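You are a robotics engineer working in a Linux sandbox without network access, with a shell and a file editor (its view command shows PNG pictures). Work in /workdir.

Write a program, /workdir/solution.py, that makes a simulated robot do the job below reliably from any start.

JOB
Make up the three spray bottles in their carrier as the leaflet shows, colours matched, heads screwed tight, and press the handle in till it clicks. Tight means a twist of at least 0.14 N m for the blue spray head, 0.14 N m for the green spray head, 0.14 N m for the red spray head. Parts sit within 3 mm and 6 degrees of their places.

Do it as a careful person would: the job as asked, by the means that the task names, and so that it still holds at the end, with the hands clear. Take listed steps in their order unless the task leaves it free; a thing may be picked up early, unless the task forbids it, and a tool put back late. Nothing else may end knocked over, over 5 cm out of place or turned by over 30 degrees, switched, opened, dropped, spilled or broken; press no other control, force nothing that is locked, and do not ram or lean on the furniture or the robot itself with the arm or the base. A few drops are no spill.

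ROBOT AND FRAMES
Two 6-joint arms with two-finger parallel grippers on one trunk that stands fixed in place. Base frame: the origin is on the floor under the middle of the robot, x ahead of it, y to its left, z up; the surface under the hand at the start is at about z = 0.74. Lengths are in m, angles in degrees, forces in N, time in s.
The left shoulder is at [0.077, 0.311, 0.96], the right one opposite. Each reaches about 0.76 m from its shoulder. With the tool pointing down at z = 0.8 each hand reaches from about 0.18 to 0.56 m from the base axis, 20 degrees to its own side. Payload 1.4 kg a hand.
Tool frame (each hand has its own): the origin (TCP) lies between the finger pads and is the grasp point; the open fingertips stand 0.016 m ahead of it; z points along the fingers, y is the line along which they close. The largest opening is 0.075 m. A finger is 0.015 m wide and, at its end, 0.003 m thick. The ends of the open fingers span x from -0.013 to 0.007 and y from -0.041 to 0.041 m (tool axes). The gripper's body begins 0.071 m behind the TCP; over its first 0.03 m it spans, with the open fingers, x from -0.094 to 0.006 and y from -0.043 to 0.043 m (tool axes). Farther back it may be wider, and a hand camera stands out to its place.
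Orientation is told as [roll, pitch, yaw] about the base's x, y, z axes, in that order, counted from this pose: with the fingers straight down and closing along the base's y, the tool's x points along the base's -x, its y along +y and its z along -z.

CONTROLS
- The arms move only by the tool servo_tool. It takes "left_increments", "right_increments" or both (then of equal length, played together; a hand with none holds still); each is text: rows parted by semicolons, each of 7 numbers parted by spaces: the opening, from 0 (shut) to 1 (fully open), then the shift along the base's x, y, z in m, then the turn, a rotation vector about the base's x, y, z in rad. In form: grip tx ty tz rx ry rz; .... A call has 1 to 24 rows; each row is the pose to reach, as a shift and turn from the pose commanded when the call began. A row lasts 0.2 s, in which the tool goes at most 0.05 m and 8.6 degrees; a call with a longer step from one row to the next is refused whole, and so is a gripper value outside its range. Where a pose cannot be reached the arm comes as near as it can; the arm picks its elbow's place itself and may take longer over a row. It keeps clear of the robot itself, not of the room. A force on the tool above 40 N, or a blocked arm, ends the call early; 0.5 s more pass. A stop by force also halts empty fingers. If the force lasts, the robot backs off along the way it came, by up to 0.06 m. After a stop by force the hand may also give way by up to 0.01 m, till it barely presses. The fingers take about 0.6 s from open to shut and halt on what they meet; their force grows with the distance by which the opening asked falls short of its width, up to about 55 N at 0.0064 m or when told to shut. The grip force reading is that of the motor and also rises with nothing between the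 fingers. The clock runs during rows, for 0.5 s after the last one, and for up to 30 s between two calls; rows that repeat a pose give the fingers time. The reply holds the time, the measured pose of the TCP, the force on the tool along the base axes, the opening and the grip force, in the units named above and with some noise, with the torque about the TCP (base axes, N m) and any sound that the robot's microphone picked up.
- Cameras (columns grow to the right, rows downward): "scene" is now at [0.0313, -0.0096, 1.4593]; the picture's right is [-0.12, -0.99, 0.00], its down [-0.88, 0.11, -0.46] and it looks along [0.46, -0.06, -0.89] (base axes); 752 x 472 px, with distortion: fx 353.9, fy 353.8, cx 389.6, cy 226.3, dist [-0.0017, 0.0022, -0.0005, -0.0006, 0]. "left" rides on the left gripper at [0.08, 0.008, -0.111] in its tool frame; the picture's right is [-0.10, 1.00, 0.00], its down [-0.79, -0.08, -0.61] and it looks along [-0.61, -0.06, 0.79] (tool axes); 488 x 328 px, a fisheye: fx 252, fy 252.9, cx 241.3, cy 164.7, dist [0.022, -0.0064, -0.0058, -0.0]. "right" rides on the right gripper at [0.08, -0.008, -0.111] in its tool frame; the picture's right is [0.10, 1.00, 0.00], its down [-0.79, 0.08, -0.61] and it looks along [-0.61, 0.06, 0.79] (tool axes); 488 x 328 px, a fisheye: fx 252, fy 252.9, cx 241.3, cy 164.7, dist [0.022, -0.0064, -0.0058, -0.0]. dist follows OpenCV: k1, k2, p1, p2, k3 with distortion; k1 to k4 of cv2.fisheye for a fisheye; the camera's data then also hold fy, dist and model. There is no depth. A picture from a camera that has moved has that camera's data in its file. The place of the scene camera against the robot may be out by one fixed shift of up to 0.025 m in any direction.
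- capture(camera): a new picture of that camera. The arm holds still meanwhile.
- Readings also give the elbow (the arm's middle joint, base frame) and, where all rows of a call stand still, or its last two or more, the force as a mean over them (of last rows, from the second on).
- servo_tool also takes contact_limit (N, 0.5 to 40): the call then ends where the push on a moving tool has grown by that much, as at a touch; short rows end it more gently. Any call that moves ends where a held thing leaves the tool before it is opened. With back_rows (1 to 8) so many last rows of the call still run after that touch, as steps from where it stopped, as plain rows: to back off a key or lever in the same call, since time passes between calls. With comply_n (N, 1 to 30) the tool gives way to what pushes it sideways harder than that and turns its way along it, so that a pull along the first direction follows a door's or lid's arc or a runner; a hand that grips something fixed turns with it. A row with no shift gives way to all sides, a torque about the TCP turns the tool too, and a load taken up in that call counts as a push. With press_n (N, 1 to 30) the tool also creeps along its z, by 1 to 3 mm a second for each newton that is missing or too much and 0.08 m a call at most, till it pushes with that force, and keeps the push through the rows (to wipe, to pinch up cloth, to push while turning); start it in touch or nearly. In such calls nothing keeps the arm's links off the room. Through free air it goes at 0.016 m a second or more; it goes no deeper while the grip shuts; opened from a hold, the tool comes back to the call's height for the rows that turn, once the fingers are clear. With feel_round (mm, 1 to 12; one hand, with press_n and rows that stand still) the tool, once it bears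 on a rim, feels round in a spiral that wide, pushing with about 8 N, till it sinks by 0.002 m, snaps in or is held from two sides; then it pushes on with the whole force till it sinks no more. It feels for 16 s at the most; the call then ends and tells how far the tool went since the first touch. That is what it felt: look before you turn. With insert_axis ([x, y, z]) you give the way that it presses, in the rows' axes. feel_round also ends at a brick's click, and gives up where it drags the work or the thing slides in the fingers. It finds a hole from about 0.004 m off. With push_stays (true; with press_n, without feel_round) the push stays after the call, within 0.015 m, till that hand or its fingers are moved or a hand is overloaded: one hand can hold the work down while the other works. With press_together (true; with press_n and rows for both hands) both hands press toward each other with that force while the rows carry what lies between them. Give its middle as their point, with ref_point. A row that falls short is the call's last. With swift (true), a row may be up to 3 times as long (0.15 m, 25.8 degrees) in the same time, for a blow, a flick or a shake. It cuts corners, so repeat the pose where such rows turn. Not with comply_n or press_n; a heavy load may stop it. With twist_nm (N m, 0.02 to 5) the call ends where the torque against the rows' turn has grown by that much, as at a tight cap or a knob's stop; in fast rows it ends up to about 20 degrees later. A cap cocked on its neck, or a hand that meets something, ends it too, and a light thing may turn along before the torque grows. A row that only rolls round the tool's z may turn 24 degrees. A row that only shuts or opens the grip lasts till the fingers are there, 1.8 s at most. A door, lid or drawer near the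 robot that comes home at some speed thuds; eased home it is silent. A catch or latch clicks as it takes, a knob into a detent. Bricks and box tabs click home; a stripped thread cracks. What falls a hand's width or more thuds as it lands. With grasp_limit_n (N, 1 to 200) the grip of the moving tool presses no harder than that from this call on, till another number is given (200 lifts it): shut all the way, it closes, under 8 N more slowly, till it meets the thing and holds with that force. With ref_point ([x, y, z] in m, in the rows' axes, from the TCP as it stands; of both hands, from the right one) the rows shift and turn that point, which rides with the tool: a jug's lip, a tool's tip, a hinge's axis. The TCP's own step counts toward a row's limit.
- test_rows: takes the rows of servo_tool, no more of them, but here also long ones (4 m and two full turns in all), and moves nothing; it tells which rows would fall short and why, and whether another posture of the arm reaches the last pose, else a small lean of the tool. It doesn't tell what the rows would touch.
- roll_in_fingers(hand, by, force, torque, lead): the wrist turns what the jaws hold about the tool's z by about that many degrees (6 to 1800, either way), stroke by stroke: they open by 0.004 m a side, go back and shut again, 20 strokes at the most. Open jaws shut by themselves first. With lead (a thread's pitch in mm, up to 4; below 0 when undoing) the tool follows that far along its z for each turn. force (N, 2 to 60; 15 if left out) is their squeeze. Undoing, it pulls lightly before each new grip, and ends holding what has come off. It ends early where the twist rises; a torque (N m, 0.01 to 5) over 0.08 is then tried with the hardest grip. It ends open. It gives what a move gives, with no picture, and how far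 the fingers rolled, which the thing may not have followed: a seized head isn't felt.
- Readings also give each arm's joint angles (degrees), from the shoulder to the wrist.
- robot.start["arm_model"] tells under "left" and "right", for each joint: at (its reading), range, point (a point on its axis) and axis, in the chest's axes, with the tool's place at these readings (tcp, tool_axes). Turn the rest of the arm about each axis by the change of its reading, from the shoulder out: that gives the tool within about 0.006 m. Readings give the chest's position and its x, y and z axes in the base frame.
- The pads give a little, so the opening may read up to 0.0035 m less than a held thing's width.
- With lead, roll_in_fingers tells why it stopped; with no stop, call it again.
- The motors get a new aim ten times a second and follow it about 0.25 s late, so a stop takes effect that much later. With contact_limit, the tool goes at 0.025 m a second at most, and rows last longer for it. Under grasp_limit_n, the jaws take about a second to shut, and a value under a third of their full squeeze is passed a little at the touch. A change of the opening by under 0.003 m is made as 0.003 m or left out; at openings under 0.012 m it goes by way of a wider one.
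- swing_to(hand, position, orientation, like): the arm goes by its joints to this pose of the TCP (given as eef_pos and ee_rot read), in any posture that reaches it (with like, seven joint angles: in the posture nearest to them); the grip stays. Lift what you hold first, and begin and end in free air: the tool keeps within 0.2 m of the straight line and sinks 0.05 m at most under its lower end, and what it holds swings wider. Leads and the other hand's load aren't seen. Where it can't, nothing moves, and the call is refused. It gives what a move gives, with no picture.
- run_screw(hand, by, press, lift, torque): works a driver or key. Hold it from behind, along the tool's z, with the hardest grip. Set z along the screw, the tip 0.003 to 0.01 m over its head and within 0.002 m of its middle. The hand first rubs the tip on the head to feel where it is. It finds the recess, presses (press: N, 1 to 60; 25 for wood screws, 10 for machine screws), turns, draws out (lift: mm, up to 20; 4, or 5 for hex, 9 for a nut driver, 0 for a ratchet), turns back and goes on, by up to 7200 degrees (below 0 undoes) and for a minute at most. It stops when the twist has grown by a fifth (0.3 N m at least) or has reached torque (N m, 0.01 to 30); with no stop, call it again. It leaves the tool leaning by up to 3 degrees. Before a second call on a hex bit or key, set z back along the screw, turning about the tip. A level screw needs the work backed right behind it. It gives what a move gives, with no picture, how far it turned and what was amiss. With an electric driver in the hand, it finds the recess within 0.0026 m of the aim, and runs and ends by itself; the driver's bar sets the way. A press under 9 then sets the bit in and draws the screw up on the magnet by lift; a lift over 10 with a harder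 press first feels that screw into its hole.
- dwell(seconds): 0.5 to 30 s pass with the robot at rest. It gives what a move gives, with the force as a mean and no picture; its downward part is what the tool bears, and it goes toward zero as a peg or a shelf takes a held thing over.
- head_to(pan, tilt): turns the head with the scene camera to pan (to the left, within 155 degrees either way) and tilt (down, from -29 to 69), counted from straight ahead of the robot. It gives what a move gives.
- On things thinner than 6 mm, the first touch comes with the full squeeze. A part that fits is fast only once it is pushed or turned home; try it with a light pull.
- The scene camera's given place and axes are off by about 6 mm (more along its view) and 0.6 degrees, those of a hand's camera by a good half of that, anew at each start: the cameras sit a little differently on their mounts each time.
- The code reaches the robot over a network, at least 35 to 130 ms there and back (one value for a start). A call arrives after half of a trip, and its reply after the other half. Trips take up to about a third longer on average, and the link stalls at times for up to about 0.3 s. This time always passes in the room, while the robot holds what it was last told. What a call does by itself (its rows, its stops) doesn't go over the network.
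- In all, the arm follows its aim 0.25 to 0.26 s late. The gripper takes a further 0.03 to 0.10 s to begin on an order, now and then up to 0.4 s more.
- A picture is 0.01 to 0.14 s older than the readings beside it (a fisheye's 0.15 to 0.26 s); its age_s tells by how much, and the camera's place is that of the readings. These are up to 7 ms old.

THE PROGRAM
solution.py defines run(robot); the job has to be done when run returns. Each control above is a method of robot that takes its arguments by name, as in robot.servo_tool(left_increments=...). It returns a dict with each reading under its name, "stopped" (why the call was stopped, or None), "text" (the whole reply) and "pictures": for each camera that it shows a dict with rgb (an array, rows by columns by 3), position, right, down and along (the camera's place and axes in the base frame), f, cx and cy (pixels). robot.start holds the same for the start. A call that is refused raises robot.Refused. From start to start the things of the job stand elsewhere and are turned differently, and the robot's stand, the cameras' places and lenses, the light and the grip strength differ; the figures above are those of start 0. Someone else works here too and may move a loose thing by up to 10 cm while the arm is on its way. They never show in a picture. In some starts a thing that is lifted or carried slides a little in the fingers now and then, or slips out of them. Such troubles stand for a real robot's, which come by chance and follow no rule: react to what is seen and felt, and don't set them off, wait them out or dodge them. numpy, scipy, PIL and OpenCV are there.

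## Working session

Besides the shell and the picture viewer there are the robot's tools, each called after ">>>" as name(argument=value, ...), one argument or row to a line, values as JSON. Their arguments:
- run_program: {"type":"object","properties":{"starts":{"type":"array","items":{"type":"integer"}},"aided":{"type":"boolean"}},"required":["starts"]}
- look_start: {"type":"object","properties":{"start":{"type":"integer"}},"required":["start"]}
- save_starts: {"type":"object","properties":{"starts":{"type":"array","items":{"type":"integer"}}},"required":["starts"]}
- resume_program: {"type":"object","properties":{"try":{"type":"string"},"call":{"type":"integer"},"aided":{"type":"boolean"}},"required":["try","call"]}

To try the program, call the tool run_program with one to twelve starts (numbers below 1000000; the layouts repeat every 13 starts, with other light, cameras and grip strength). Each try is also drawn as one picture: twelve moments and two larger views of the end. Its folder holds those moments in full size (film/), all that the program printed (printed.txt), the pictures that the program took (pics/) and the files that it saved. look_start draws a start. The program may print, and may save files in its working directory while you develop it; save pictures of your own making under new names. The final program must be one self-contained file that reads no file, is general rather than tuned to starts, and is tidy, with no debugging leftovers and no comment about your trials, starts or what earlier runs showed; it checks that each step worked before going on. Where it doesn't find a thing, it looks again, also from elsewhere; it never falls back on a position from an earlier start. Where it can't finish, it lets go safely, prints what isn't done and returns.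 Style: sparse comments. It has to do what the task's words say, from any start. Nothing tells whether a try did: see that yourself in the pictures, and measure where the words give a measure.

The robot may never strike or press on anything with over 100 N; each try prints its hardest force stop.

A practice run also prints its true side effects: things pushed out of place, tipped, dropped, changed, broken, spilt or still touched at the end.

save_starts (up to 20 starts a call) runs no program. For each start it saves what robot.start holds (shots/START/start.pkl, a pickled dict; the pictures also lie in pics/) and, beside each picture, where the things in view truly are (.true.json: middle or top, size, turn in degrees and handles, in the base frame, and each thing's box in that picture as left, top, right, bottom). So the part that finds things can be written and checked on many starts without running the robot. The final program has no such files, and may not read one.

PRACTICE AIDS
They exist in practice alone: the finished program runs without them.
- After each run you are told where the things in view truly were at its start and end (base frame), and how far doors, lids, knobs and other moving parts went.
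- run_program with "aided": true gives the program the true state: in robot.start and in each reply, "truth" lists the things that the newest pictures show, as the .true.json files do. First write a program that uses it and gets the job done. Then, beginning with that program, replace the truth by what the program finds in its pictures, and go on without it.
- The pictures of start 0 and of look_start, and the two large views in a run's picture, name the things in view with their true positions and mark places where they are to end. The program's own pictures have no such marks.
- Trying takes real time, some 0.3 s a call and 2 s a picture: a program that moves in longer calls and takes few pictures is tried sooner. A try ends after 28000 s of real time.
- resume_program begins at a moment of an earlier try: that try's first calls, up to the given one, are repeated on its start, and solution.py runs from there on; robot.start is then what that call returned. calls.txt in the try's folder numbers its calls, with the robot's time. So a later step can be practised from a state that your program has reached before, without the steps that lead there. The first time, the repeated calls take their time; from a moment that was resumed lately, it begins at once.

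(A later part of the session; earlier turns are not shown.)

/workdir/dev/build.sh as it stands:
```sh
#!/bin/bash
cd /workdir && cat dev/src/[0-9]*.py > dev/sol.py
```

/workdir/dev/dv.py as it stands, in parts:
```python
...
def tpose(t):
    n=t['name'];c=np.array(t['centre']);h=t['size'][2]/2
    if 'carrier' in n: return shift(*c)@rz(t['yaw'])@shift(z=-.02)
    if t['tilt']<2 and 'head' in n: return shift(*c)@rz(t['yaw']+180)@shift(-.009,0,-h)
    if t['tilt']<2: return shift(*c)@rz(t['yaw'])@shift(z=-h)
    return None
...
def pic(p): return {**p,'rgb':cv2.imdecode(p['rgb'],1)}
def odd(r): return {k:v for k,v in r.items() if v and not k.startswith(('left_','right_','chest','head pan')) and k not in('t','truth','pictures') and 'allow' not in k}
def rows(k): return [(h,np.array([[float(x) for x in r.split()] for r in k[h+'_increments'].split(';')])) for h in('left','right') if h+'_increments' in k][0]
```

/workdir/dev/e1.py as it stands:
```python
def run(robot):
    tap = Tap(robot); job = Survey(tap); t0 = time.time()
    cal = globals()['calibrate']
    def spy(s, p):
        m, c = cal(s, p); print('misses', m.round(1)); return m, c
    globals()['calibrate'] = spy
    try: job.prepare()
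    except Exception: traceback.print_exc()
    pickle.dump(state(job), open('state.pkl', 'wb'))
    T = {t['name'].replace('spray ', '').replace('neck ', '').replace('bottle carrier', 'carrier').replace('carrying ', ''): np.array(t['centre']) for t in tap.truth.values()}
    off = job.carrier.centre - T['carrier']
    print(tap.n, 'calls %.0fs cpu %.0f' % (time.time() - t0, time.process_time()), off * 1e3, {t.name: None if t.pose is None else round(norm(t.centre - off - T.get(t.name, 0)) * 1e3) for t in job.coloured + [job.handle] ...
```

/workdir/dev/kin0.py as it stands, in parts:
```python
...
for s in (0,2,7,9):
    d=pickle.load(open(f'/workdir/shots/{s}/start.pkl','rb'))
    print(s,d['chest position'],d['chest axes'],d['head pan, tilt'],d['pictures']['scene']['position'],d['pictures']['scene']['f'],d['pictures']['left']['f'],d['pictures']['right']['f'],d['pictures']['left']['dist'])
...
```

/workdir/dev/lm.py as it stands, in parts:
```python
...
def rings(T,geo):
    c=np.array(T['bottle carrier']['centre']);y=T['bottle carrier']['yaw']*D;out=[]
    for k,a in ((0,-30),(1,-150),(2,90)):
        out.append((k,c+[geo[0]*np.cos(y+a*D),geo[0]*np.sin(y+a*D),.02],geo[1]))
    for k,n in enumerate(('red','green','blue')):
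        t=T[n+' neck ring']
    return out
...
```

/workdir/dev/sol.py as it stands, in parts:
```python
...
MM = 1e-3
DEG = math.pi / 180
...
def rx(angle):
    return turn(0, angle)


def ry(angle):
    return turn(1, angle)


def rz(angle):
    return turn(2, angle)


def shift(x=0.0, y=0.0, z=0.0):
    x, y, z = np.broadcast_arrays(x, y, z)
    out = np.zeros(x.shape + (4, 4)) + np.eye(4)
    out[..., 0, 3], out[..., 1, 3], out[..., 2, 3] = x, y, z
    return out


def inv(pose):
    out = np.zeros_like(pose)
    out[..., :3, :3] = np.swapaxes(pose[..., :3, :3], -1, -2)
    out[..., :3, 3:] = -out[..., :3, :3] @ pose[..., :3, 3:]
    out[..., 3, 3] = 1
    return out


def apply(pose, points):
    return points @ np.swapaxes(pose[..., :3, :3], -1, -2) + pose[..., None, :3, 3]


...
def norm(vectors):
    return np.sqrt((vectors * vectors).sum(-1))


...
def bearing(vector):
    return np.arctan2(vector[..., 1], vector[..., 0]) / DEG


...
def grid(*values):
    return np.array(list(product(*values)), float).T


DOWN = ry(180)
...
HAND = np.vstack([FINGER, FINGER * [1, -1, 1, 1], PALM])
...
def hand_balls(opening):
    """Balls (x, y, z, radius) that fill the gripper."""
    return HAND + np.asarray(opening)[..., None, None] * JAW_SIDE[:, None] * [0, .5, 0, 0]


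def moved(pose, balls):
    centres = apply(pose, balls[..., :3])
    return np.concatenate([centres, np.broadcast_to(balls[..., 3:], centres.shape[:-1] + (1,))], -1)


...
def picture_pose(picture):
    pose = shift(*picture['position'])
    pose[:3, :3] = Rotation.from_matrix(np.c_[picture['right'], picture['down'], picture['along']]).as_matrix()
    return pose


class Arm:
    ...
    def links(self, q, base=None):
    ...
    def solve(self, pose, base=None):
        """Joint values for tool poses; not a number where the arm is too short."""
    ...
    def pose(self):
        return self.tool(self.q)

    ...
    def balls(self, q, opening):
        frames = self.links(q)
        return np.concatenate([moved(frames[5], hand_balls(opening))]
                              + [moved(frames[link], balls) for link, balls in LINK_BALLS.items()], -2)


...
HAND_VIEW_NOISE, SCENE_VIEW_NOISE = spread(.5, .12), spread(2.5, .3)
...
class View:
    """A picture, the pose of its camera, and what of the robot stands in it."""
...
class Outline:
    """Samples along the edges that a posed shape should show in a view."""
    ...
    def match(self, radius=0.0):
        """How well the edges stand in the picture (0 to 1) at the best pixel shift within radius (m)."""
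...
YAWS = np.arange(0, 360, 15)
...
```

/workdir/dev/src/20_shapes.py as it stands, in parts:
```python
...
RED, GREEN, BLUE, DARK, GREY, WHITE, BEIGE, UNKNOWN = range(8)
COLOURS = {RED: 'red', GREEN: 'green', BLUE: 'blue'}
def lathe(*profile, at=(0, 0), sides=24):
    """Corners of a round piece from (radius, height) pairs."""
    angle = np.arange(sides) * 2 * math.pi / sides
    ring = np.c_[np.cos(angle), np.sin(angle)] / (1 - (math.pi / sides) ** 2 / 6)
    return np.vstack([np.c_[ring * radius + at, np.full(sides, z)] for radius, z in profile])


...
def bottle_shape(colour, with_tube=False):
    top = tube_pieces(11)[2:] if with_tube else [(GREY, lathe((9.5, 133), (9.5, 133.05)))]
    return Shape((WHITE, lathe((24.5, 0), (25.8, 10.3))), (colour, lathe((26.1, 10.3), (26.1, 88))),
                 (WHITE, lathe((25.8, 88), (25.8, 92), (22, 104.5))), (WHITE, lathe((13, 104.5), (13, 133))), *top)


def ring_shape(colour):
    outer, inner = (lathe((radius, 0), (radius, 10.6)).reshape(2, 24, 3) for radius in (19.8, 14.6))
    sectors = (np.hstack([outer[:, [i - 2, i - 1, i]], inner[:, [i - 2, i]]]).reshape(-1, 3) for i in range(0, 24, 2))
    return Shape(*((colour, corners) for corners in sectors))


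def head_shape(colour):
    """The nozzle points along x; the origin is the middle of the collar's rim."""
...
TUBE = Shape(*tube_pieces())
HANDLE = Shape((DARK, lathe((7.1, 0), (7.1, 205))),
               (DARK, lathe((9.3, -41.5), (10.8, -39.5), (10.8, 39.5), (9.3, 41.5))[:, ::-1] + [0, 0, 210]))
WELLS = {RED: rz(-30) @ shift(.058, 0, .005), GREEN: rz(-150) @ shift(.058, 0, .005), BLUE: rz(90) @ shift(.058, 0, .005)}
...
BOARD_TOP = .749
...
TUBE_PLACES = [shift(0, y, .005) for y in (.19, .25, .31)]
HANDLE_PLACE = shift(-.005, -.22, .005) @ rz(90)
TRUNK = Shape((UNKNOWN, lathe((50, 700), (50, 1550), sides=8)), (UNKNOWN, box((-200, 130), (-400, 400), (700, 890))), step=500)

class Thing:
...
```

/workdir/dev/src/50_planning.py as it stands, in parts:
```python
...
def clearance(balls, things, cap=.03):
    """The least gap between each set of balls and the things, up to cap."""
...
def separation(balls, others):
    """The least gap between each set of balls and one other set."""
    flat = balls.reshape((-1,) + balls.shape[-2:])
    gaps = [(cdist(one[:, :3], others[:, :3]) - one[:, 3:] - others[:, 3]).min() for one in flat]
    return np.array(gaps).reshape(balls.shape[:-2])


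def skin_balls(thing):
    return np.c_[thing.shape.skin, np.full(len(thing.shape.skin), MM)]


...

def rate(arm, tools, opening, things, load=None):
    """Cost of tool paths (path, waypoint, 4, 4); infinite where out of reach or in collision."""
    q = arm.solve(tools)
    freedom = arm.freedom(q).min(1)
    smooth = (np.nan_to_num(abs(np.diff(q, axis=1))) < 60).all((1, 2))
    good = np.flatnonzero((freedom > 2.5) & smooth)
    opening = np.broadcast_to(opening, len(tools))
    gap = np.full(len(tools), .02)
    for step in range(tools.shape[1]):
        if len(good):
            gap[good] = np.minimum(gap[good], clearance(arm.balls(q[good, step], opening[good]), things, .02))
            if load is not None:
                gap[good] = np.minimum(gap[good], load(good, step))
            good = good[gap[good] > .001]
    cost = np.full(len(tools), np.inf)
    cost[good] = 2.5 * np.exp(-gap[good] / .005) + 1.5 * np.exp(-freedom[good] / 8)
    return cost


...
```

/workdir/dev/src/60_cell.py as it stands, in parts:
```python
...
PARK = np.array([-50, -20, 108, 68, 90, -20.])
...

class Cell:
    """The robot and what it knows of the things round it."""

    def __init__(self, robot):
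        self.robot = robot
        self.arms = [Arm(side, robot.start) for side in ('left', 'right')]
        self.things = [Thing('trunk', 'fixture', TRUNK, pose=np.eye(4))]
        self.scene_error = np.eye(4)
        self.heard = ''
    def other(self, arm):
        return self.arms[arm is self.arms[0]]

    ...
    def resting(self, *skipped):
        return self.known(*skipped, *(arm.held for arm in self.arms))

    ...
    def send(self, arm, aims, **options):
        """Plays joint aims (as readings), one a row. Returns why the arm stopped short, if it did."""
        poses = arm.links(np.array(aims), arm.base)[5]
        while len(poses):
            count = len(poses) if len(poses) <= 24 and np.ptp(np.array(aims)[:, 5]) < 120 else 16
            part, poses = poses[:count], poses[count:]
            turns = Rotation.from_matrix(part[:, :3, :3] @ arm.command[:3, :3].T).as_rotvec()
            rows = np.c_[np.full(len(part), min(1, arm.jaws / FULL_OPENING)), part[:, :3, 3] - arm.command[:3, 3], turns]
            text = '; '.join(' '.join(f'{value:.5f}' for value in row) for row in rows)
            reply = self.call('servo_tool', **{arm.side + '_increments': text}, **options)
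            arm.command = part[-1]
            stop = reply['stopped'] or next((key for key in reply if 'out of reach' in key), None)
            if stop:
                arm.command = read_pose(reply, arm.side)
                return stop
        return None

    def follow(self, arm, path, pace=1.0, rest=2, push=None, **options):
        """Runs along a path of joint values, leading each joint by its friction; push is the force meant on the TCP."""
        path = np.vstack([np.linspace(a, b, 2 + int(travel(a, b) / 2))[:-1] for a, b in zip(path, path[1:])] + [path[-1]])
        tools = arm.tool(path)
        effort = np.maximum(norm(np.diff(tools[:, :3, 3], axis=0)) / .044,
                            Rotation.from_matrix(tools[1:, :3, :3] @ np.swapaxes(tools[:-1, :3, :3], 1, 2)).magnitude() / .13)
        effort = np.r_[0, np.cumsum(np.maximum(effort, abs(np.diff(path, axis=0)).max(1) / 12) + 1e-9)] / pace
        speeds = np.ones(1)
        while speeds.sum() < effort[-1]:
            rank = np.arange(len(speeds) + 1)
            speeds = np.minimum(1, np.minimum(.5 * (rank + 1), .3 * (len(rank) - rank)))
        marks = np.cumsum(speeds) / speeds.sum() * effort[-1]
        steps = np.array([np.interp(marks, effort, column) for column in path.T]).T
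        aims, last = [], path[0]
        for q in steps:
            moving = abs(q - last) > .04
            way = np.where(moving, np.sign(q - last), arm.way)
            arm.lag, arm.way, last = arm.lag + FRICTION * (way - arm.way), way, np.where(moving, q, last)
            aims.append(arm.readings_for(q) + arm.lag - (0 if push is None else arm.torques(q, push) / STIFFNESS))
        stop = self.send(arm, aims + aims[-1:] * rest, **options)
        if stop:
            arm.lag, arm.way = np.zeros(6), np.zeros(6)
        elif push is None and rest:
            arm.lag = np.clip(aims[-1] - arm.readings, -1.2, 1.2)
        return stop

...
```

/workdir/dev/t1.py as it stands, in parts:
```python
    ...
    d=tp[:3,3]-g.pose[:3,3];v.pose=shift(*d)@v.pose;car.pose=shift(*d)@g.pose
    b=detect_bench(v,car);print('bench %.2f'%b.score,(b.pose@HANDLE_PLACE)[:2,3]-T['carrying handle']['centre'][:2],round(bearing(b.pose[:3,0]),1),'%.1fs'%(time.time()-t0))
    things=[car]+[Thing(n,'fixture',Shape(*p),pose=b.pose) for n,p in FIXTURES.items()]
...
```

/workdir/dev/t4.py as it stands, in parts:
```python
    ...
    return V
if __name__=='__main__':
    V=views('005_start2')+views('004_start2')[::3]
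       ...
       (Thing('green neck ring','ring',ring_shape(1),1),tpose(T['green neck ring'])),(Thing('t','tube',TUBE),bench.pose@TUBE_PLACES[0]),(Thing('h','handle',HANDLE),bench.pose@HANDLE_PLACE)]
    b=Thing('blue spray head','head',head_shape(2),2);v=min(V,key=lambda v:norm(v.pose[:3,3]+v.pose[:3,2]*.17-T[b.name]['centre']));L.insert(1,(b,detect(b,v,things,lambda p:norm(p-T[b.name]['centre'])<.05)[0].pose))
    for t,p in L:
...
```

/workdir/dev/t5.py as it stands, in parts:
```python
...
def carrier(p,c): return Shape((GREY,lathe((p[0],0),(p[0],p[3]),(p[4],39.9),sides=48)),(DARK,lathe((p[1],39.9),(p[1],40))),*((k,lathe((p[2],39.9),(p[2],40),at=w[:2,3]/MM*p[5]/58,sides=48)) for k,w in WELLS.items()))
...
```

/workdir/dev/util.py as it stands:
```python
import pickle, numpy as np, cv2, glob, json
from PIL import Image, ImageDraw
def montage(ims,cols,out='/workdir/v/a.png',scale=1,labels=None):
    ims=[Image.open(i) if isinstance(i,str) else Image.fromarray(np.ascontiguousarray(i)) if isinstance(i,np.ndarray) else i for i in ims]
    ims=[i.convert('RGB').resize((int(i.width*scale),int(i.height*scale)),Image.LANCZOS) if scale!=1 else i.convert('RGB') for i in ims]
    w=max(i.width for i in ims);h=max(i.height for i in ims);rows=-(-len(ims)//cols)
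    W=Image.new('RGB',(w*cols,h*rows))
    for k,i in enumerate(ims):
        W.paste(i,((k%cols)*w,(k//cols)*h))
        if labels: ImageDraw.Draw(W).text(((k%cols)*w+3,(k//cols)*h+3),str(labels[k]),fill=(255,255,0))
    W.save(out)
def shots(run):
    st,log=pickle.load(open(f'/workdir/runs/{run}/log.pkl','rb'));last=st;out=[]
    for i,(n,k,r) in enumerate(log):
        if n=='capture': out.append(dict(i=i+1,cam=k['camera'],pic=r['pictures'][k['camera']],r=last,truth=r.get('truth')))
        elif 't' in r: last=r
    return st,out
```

```bash
cd /workdir && python - <<'EOF'
s=open('dev/src/20_shapes.py').read()
s=s.replace("lathe((50, 700), (50, 1550), sides=8)","lathe((50, 700), (50, 1380), sides=8)")
open('dev/src/20_shapes.py','w').write(s)
s=open('dev/src/50_planning.py').read()
s=s.replace("def rate(arm, tools, opening, things, load=None):","def rate(arm, tools, opening, things):").replace("""            if load is not None:
                gap[good] = np.minimum(gap[good], load(good, step))
""","")
open('dev/src/50_planning.py','w').write(s)
s=open('dev/src/60_cell.py').read()
a=s.index("        poses = arm.links(np.array(aims)");b=s.index("            turns = Rotation")
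s=s[:a]+'''        aims = [arm.solve(arm.command, arm.base), *aims]
        sizes = row_sizes(arm.links(np.array(aims), arm.base)[5])
        aims = np.vstack([np.linspace(a, b, 2 + int(size * 1.03))[1:] for a, b, size in zip(aims, aims[1:], sizes)])
        poses = arm.links(aims, arm.base)[5]
        while len(poses):
            count = 24 if len(poses) <= 24 and row_sizes(poses).sum() < 19 else min(18, len(poses) - 6)
            part, poses = poses[:count], poses[count:]
'''+s[b:]
a=s.index("        tools = arm.tool(path)\n        effort");b=s.index("        speeds = np.ones(1)")
s=s[:a]+'''        effort = np.maximum(row_sizes(arm.tool(path)) / .87, abs(np.diff(path, axis=0)).max(1) / 12)
        effort = np.r_[0, np.cumsum(effort + 1e-9)] / pace
'''+s[b:]
s=s.replace('''class Cell:''','''def row_sizes(poses):
    """Each step between tool poses as a share of the longest step that a row may take."""
    turned = ((poses[1:, :3, :3] * poses[:-1, :3, :3]).sum((1, 2)) - 1) / 2
    return np.maximum(norm(np.diff(poses[:, :3, 3], axis=0)) / .05, np.arccos(np.clip(turned, -1, 1)) / (8.6 * DEG))


class Cell:''')
open('dev/src/60_cell.py','w').write(s)
EOF
cat > dev/src/55_grasps.py <<'EOF'


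# ---------------------------------------------------------------- grasps and hand-overs

APPROACH = shift(z=[0, -.015, -.03, -.05])
SPINS = rz(YAWS)
LIFTS = {'bottle': .05, 'ring': .04, 'tube': .06, 'head': .04, 'handle': .045}
HAND_OVER_COST = 3.0


def pinch(x, z, tilt, depth):
    """The tool across y at a point of a part (mm), which lies depth mm ahead of the TCP."""
    return shift(x * MM, 0, z * MM) @ ry(-tilt) @ DOWN @ shift(z=-depth * MM)


def rim_pinch(floor, tilt):
    """A pinch on a low round rim, with the fingertips' lowest corner at floor."""
    return pinch(0, floor + 7 * math.cos(tilt * DEG) + 7 * abs(math.sin(tilt * DEG)), tilt, 9)


def bottle_grasps():
    for tilt in range(-130, 131, 10):
        yield pinch(0, 121, tilt, 4), 25, 8, abs(tilt) / 150
    for z, tilt in product((40, 74), (*range(45, 136, 15), *range(-135, -44, 15))):
        yield pinch(0, z, tilt, 0), 52, 8, .8 + abs(abs(tilt) - 90) / 150


def ring_grasps():
    for tilt in range(-80, 81, 10):
        yield rim_pinch(2.5, tilt), 39, 6, abs(tilt) / 100
        yield shift(z=.0106) @ rx(180) @ rim_pinch(2.5, tilt), 39, 6, abs(tilt) / 100


def tube_grasps():
    for tilt in range(-80, 81, 10):
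        yield rim_pinch(126.5, tilt), 12, 9, abs(tilt) / 150
    for z, tilt in product((65, 92), (*range(45, 136, 15), *range(-135, -44, 15))):
        yield pinch(0, z, tilt, 5), 6, 9, .5 + abs(abs(tilt) - 90) / 150


def head_grasps():
    for flip, tilt in product((0, 180), range(-120, 121, 10)):
        sign = -1 if flip else 1
        yield rz(flip) @ pinch(-7 * sign, 53, tilt, 4), 24, 8, abs(tilt) / 200
        if tilt % 20 == 0:
            yield rz(flip) @ pinch(28 * sign, 55, tilt, 6), 20, 8, 1 + abs(tilt) / 200
    for spin, tilt in product(YAWS, range(-135, 136, 15)):
        yield rz(spin) @ pinch(0, 9, tilt, 7), 33, 5, .5


def handle_grasps():
    for flip, roll, tilt in product((0, 180), range(-90, 91, 15), range(-60, 61, 15)):
        yield rz(flip) @ shift(z=.21) @ rx(roll) @ pinch(0, 0, tilt, 3), 21, 8, (abs(roll) + abs(tilt)) / 200
    for spin, z, tilt in product(range(0, 360, 30), (120, 160, 183), (*range(50, 131, 20), -70, -90, -110)):
        yield rz(spin) @ pinch(0, z, tilt, 3), 14, 8, .6


class Grasps:
    """The ways to hold a kind of part: tool poses in its frame, jaw widths and openings, and costs."""

    def __init__(self, shape, options, round_part):
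        poses, width, gap, cost = map(np.array, zip(*options))
        width, opening = width * MM, (width + 2 * gap) * MM
        part = [Thing('part', 'part', shape, pose=np.eye(4))]
        free = clearance(moved(poses[:, None] @ APPROACH, hand_balls(opening)[:, None]), part).min(1)
        good = np.flatnonzero((free > .002) & (clearance(moved(poses, hand_balls(width)), part) > -.002))
        self.spins = SPINS if round_part else SPINS[:1]
        self.poses = (self.spins @ poses[good, None]).reshape(-1, 4, 4)
        self.width, self.opening, self.cost = (values[good].repeat(len(self.spins))
                                               for values in (width, opening, cost + np.exp(-free / .002) * 2))


GRASPS = {'bottle': Grasps(bottle_shape(RED), bottle_grasps(), True), 'ring': Grasps(ring_shape(RED), ring_grasps(), True),
          'tube': Grasps(TUBE, tube_grasps(), True), 'head': Grasps(head_shape(RED), head_grasps(), False),
          'handle': Grasps(HANDLE, handle_grasps(), False)}


def cheapest(cost, count):
    order = np.argsort(cost)[:count]
    return order[np.isfinite(cost[order])]


class Plan:
    """Chooses hands and grasps that take a part along one of its entry paths (path, waypoint, 4, 4)."""

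    def __init__(self, cell, thing, entries):
        self.cell, self.thing, self.entries, self.grasps = cell, thing, entries, GRASPS[thing.kind]
        self.obstacles = cell.resting(thing)
        grasps, spins = self.grasps, len(self.grasps.spins)
        self.placing = {arm: grasps.cost + self.place_costs(arm, grasps.poses[::spins], grasps.opening[::spins]).min(1).repeat(spins)
                        for arm in cell.arms}

    def place_costs(self, arm, grips, openings):
        tools = self.entries[None, :, ::-1] @ grips[:, None, None]
        tools = np.concatenate([tools[:, :, :1] @ APPROACH[2], tools], 2)
        cost = rate(arm, tools.reshape(-1, *tools.shape[2:]), np.repeat(openings, len(self.entries)), self.obstacles)
        return cost.reshape(len(grips), -1)

    def pick_costs(self, arm):
        tools = self.thing.pose @ self.grasps.poses
        lifted = shift(z=LIFTS[self.thing.kind]) @ tools
        tools = np.concatenate([lifted[:, None], tools[:, None] @ APPROACH], 1)
        return rate(arm, tools, self.grasps.opening, self.obstacles)

    def pick(self, arms):
        """The cheapest (cost, arm, grasp) to start with."""
        costs = {arm: self.pick_costs(arm) for arm in arms}
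        best = min(((cost + self.placing[arm]).min(), i, (cost + self.placing[arm]).argmin())
                   for i, (arm, cost) in enumerate(costs.items()))
        best = (best[0], arms[best[1]], best[2])
        for hops, (arm, cost) in product((1, 2), costs.items()):
            cost = cost + self.grasps.cost
            for _ in range(5):
                index = cost.argmin()
                if cost[index] + hops * HAND_OVER_COST + 1.5 >= best[0]:
                    break
                total = cost[index] + self.hand_over(arm, self.grasps.poses[index], self.grasps.width[index], hops)[0]
                if total < best[0]:
                    best = (total, arm, index)
                alike = norm(self.grasps.poses[:, :3, 2] - self.grasps.poses[index, :3, 2]) < .45
                cost[alike & (self.grasps.width == self.grasps.width[index])] = np.inf
        return best

    def hands_apart(self, grip, width, indices):
        """Cost of taking the part by these grasps from a hand that holds it by grip."""
        grasps = self.grasps
        taking = moved(grasps.poses[indices, None] @ APPROACH[[0, 2]], hand_balls(grasps.opening[indices])[:, None])
        gap = separation(taking, moved(grip, hand_balls(width))).min(1)
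        free = np.flatnonzero(gap > .003)
        leaving = moved(grip @ APPROACH[[0, 2]], hand_balls(width + .012)).reshape(-1, 4)
        gap[free] = np.minimum(gap[free], separation(moved(grasps.poses[indices[free]], hand_balls(grasps.width[indices[free]])), leaving))
        return np.where(gap > .003, 3 * np.exp(-np.maximum(gap, 0) / .005), np.inf)

    def hand_over(self, giver, grip, width, hops):
        """The cheapest (cost, giver's tool pose, taker's grasp) that gets the part placed in so many hand-overs."""
        taker, grasps = self.cell.other(giver), self.grasps
        value = self.placing[taker]
        if hops == 2:
            value, every = np.full(len(value), np.inf), np.arange(0, len(value), 1 + len(value) // 500)
            for last in cheapest(self.placing[giver], 60)[::10]:
                value[every] = np.minimum(value[every], self.placing[giver][last] + grasps.cost[every] + HAND_OVER_COST
                                          + self.hands_apart(grasps.poses[last], grasps.width[last], every))
        indices = cheapest(value, 700)
        if len(indices):
            cost = value[indices] + self.hands_apart(grip, width, indices)
            indices, cost = indices[cheapest(cost, 150)], cost[cheapest(cost, 150)]
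        best = (np.inf, None, None)
        if not len(indices):
            return best
        meetings, ease = self.meetings(giver)
        meeting, lot = np.zeros((len(indices), 3), int), np.zeros((len(indices), 3))
        for i, index in enumerate(indices):
            freedom = taker.freedom(taker.solve(meetings @ (inv(grip) @ grasps.poses[index])))
            total = np.where(freedom > 6, ease + 1.5 * np.exp(-np.maximum(freedom, 0) / 12), np.inf)
            meeting[i] = np.argsort(total)[[0, 3, 12]]
            lot[i] = cost[i] + total[meeting[i]]
        for flat in cheapest(lot.ravel(), 60):
            if lot.flat[flat] + HAND_OVER_COST >= best[0]:
                break
            index, tool = indices[flat // 3], meetings[meeting.flat[flat]]
            total = lot.flat[flat] + HAND_OVER_COST + self.meeting_cost(giver, tool, grip, width, index)
            if total < best[0] and (hops == 1 or self.hand_over(taker, grasps.poses[index], grasps.width[index], 1)[0] < np.inf):
                best = (total, tool, index)
                if hops == 2:
                    break
        return best

    def meetings(self, giver):
        """Tool poses over the board, between the arms, in which the giver may offer a part."""
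        places = grid((.3, .36, .42, .48), (-.07, 0, .07), (.9, .96, 1.02)).T
        room = clearance(np.c_[places, np.zeros(len(places))][:, None], self.obstacles, .12)
        short = np.maximum(-.22 - apply(inv(self.cell.bench), places)[:, 0], 0)
        cost = (.12 - room) * 30 + short * 20 + places @ [4, 0, 4] + abs(places[:, 1]) * 3
        chosen = np.argsort(cost)[[0, 1, 3, 6]]
        which, yaw, tilt, roll = grid(chosen, range(-60, 61, 15), range(0, 106, 15), range(-105, 106, 15))
        place = places[which.astype(int)]
        tools = shift(*place.T) @ rz(bearing(place - giver.base) + yaw) @ ry(-tilt) @ DOWN @ rz(roll)
        freedom = giver.freedom(giver.solve(tools))
        good = freedom > 8
        return tools[good], 1.5 * np.exp(-freedom[good] / 12) + cost[which.astype(int)][good] - cost.min()

    def meeting_cost(self, giver, tool, grip, width, index):
        taker, opening = self.cell.other(giver), self.grasps.opening[index]
        leaving, taking = tool @ APPROACH, tool @ inv(grip) @ self.grasps.poses[index] @ APPROACH
        cost = rate(giver, leaving[None], width + .012, self.obstacles)[0] + rate(taker, taking[None], opening, self.obstacles)[0]
        if cost < np.inf:
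            one, two = giver.balls(giver.solve(tool), width), taker.balls(taker.solve(taking[0]), opening)
            gap = min(separation(one[len(HAND):], two), separation(two[len(HAND):], one),
                      clearance(moved(tool @ inv(grip), skin_balls(self.thing)), self.obstacles))
            cost += 0 if gap > .02 else np.inf
        return cost
EOF
cat > dev/src/80_job.py <<'EOF'


# ---------------------------------------------------------------- the job

# For each kind: its seated height in the frame of what takes it, and the heights over that on its way in.
SEATS = {'bottle': (0, (.052, .025, .001)), 'ring': (.105, (.04, .025, .01)), 'tube': (.011, (.135, .07, .002)),
         'head': (.123, (.037, .02, 0)), 'handle': (.011, (.045, .025, .005))}


def seat_pose(thing, seat):
    return seat.pose @ (WELLS[thing.colour] if thing.kind == 'bottle' else shift(z=SEATS[thing.kind][0]))


class Job(Survey):

    def entries(self, thing, seat):
        """Poses of a part on its way in, for each turn in which it may go in."""
        heights = np.array(SEATS[thing.kind][1])
        ways = shift(z=heights)[None]
        if thing.kind == 'handle':
            gaps = np.array([30, 150, 270]) * DEG
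            sides = np.r_[shift(.11 * np.cos(gaps), .11 * np.sin(gaps), heights[0]), shift(z=[.19])]
            ways = np.concatenate([sides[:, None], ways.repeat(4, 0)], 1)
        turns = np.r_[SPINS, SPINS @ shift(z=.0106) @ rx(180)] if thing.kind == 'ring' and thing.flipped else SPINS
        paths = (seat_pose(thing, seat) @ ways[:, None] @ turns[:, None]).reshape(-1, *ways.shape[1:])
        near = self.resting(thing, seat, *(rider for rider in seat.riders if seat.kind == 'bottle'))
        return paths[clearance(moved(paths, skin_balls(thing)), near).min(1) > .003]
EOF
sed -i 's/ and thing.flipped else SPINS/ else SPINS/' dev/src/80_job.py; dev/build.sh; cat > dev/lay.py <<'EOF'
from dv import *
def layout(s):
    st=pickle.load(open(f'/workdir/shots/{s}/start.pkl','rb'));T={t['name']:t for c in ('scene','left','right') for t in json.load(open(f'/workdir/shots/{s}/pics/000_{c}.true.json'))['things']}
    T.setdefault('blue spray head',dict(name='blue spray head',centre=[.72,-.15,.763],yaw=0,tilt=98,size=[0,0,.068]));T.setdefault('red neck ring',dict(name='ring',centre=[.37,.15,.754],yaw=0,tilt=0,size=[0,0,.011]))
    class R: start=st
    j=Job(R);h=T['carrying handle'];j.bench=shift(*h['centre'][:2],BOARD_TOP)@rz(h['yaw']+90)@shift(.005,.22)
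    for f in j.fixtures: f.pose=j.bench
    for t,p in zip(j.tubes+[j.handle],TUBE_PLACES+[HANDLE_PLACE]): t.pose=j.bench@p
    j.carrier.pose=tpose(T['bottle carrier'])
    p=st['pictures']['scene'];v=View(p,picture_pose(p),SCENE_VIEW_NOISE,np.vstack([a.balls(a.q,.075) for a in j.arms]))
    for t in j.coloured:
        tt=T[t.name.replace(' ',' neck ' if t.kind=='ring' else ' spray ')];t.pose=tpose(tt)
        if t.pose is None:
            C=[shift(*tt['centre'])@R@shift(*-t.shape.centre) for R in ([rz(tt['yaw']+180)@rx(k*tt['tilt']) for k in (1,-1)] if t.kind=='head' else [rz(tt['yaw']+k)@ry(90) for k in (0,180)] if t.kind=='bottle' else [np.eye(4)])]
            t.pose=max(C,key=lambda c:Outline(v,t.shape,c,[]).match(.04)[0])
            if t.kind=='ring': t.pose[2,3]=.749
    for a in j.arms: a.readings=PARK.copy()
    return j
def desc(G,i):
    p=G.poses[i];return 'w%.0f t%.0f'%(G.width[i]*1e3,math.degrees(math.acos(-p[2,2]))*(1 if p[2,0]<=0 else -1))
if __name__=='__main__':
  print({k:len(g.poses) for k,g in GRASPS.items()})
  for s in map(int,sys.argv[1:]):
    j=layout(s);out=[];t0=time.time()
    order=sorted(COLOURS,key=lambda c:-norm((j.carrier.pose@WELLS[c])[:2,3]-j.arms[0].base[:2]))
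    order2=sorted(COLOURS,key=lambda c:-norm((j.carrier.pose@WELLS[c])[:2,3]-j.arms[1].base[:2]))
    steps=[(j.bottles[c],j.carrier) for c in order]+[(j.rings[c],j.bottles[c]) for c in order]+[(t,j.bottles[c]) for t,c in zip(j.tubes,order)]+[(j.heads[c],j.bottles[c]) for c in order2]+[(j.handle,j.carrier)]
    for t,seat in steps:
        P=Plan(j,t,j.entries(t,seat));c,arm,i=P.pick(j.arms);G=P.grasps
        if c==np.inf: out.append(f'{t.name[0]}{t.kind[:2]} FAIL pick{[round(P.pick_costs(a).min(),1) for a in j.arms]} place{[round(P.placing[a].min(),1) for a in j.arms]}')
        else:
            d=f'{t.name[0]}{t.kind[:2]} {c:.1f}{arm.side[0].upper()} {desc(G,i)}'
            if P.pick_costs(arm)[i]+P.placing[arm][i]>c+1e-6:
                H=[P.hand_over(arm,G.poses[i],G.width[i],h) for h in (1,2)];k=int(H[1][0]<H[0][0]);d+='>'*(k+1)+desc(G,H[k][2])
            out.append(d)
        t.pose=seat_pose(t,seat)@(rz(bearing(WELLS[t.colour][:3,3])-bearing((inv(j.carrier.pose)@seat.pose)[:3,0]))@shift(z=-.006) if t.kind=='head' else np.eye(4));t.seat=seat;seat.riders.append(t)
    print(s,'%.0fs'%(time.time()-t0),' | '.join(out).replace('np.float64',''))
EOF
export OMP_NUM_THREADS=1; (python dev/lay.py 0 1 2 3 4 5 6 > v/o1.txt 2>&1 &  python dev/lay.py 7 8 9 10 11 12 > v/o2.txt 2>&1; wait); cat v/o1.txt v/o2.txt
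```

```text
{'bottle': 1032, 'ring': 816, 'tube': 936, 'head': 276, 'handle': 200}
Traceback (most recent call last):
  File "/workdir/dev/lay.py", line 29, in <module>
    P=Plan(j,t,j.entries(t,seat));c,arm,i=P.pick(j.arms);G=P.grasps
  File "/workdir/dev/sol.py", line 972, in __init__
    self.placing = {arm: grasps.cost + self.place_costs(arm, grasps.poses[::spins], grasps.opening[::spins]).min(1).repeat(spins)
                                       ~~~~~~~~~~~~~~~~~~~~~~~~~~~~~~~~~~~~~~~~~~~~~~~~~~~~~~~~~~~~~~~~~~~~~~~~~^^^
ValueError: zero-size array to reduction operation minimum which has no identity
{'bottle': 1032, 'ring': 816, 'tube': 936, 'head': 276, 'handle': 200}
Traceback (most recent call last):
  File "/workdir/dev/lay.py", line 29, in <module>
    P=Plan(j,t,j.entries(t,seat));c,arm,i=P.pick(j.arms);G=P.grasps
  File "/workdir/dev/sol.py", line 972, in __init__
    self.placing = {arm: grasps.cost + self.place_costs(arm, grasps.poses[::spins], grasps.opening[::spins]).min(1).repeat(spins)
                                       ~~~~~~~~~~~~~~~~~~~~~~~~~~~~~~~~~~~~~~~~~~~~~~~~~~~~~~~~~~~~~~~~~~~~~~~~~^^^
ValueError: zero-size array to reduction operation minimum which has no identity
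```

```bash
cd /workdir; ls; ls dev dev/src; wc -l dev/src/*; cat dev/build.sh
```

```text
dev
pics
runs
shots
solution.py
start0
v
dev:
build.sh
cal_004_start1.pkl
cal_004_start15.pkl
cal_004_start2.pkl
cal_004_start3.pkl
dv.py
e1.py
err.py
err_004_start1.pkl
err_004_start2.pkl
err_004_start3.pkl
fric.py
gn.py
kfit.py
kfit2.py
kid.py
kin0.py
lay.py
lm.py
ortho.py
sfm.py
sfm_004_start1.pkl
sfm_004_start15.pkl
sfm_004_start2.pkl
sfm_004_start3.pkl
sol.py
src
t1.py
t2.py
t3.py
t4.py
t5.py
util.py
wrap.py
x1.py
x10.py
x11.py
x12.py
x13.py
x14.py
x15.py
x16.py
x17.py
x2.py
x3.py
x4.py
x5.py
x6.py
x7.py
x8.py
x9.py
x_base.py

dev/src:
10_geometry.py
20_shapes.py
30_arms.py
40_vision.py
50_planning.py
55_grasps.py
60_cell.py
70_survey.py
80_job.py
  107 dev/src/10_geometry.py
  150 dev/src/20_shapes.py
  166 dev/src/30_arms.py
  335 dev/src/40_vision.py
  124 dev/src/50_planning.py
  191 dev/src/55_grasps.py
  155 dev/src/60_cell.py
  115 dev/src/70_survey.py
   27 dev/src/80_job.py
 1370 total
#!/bin/bash
cd /workdir && cat dev/src/[0-9]*.py > dev/sol.py
```

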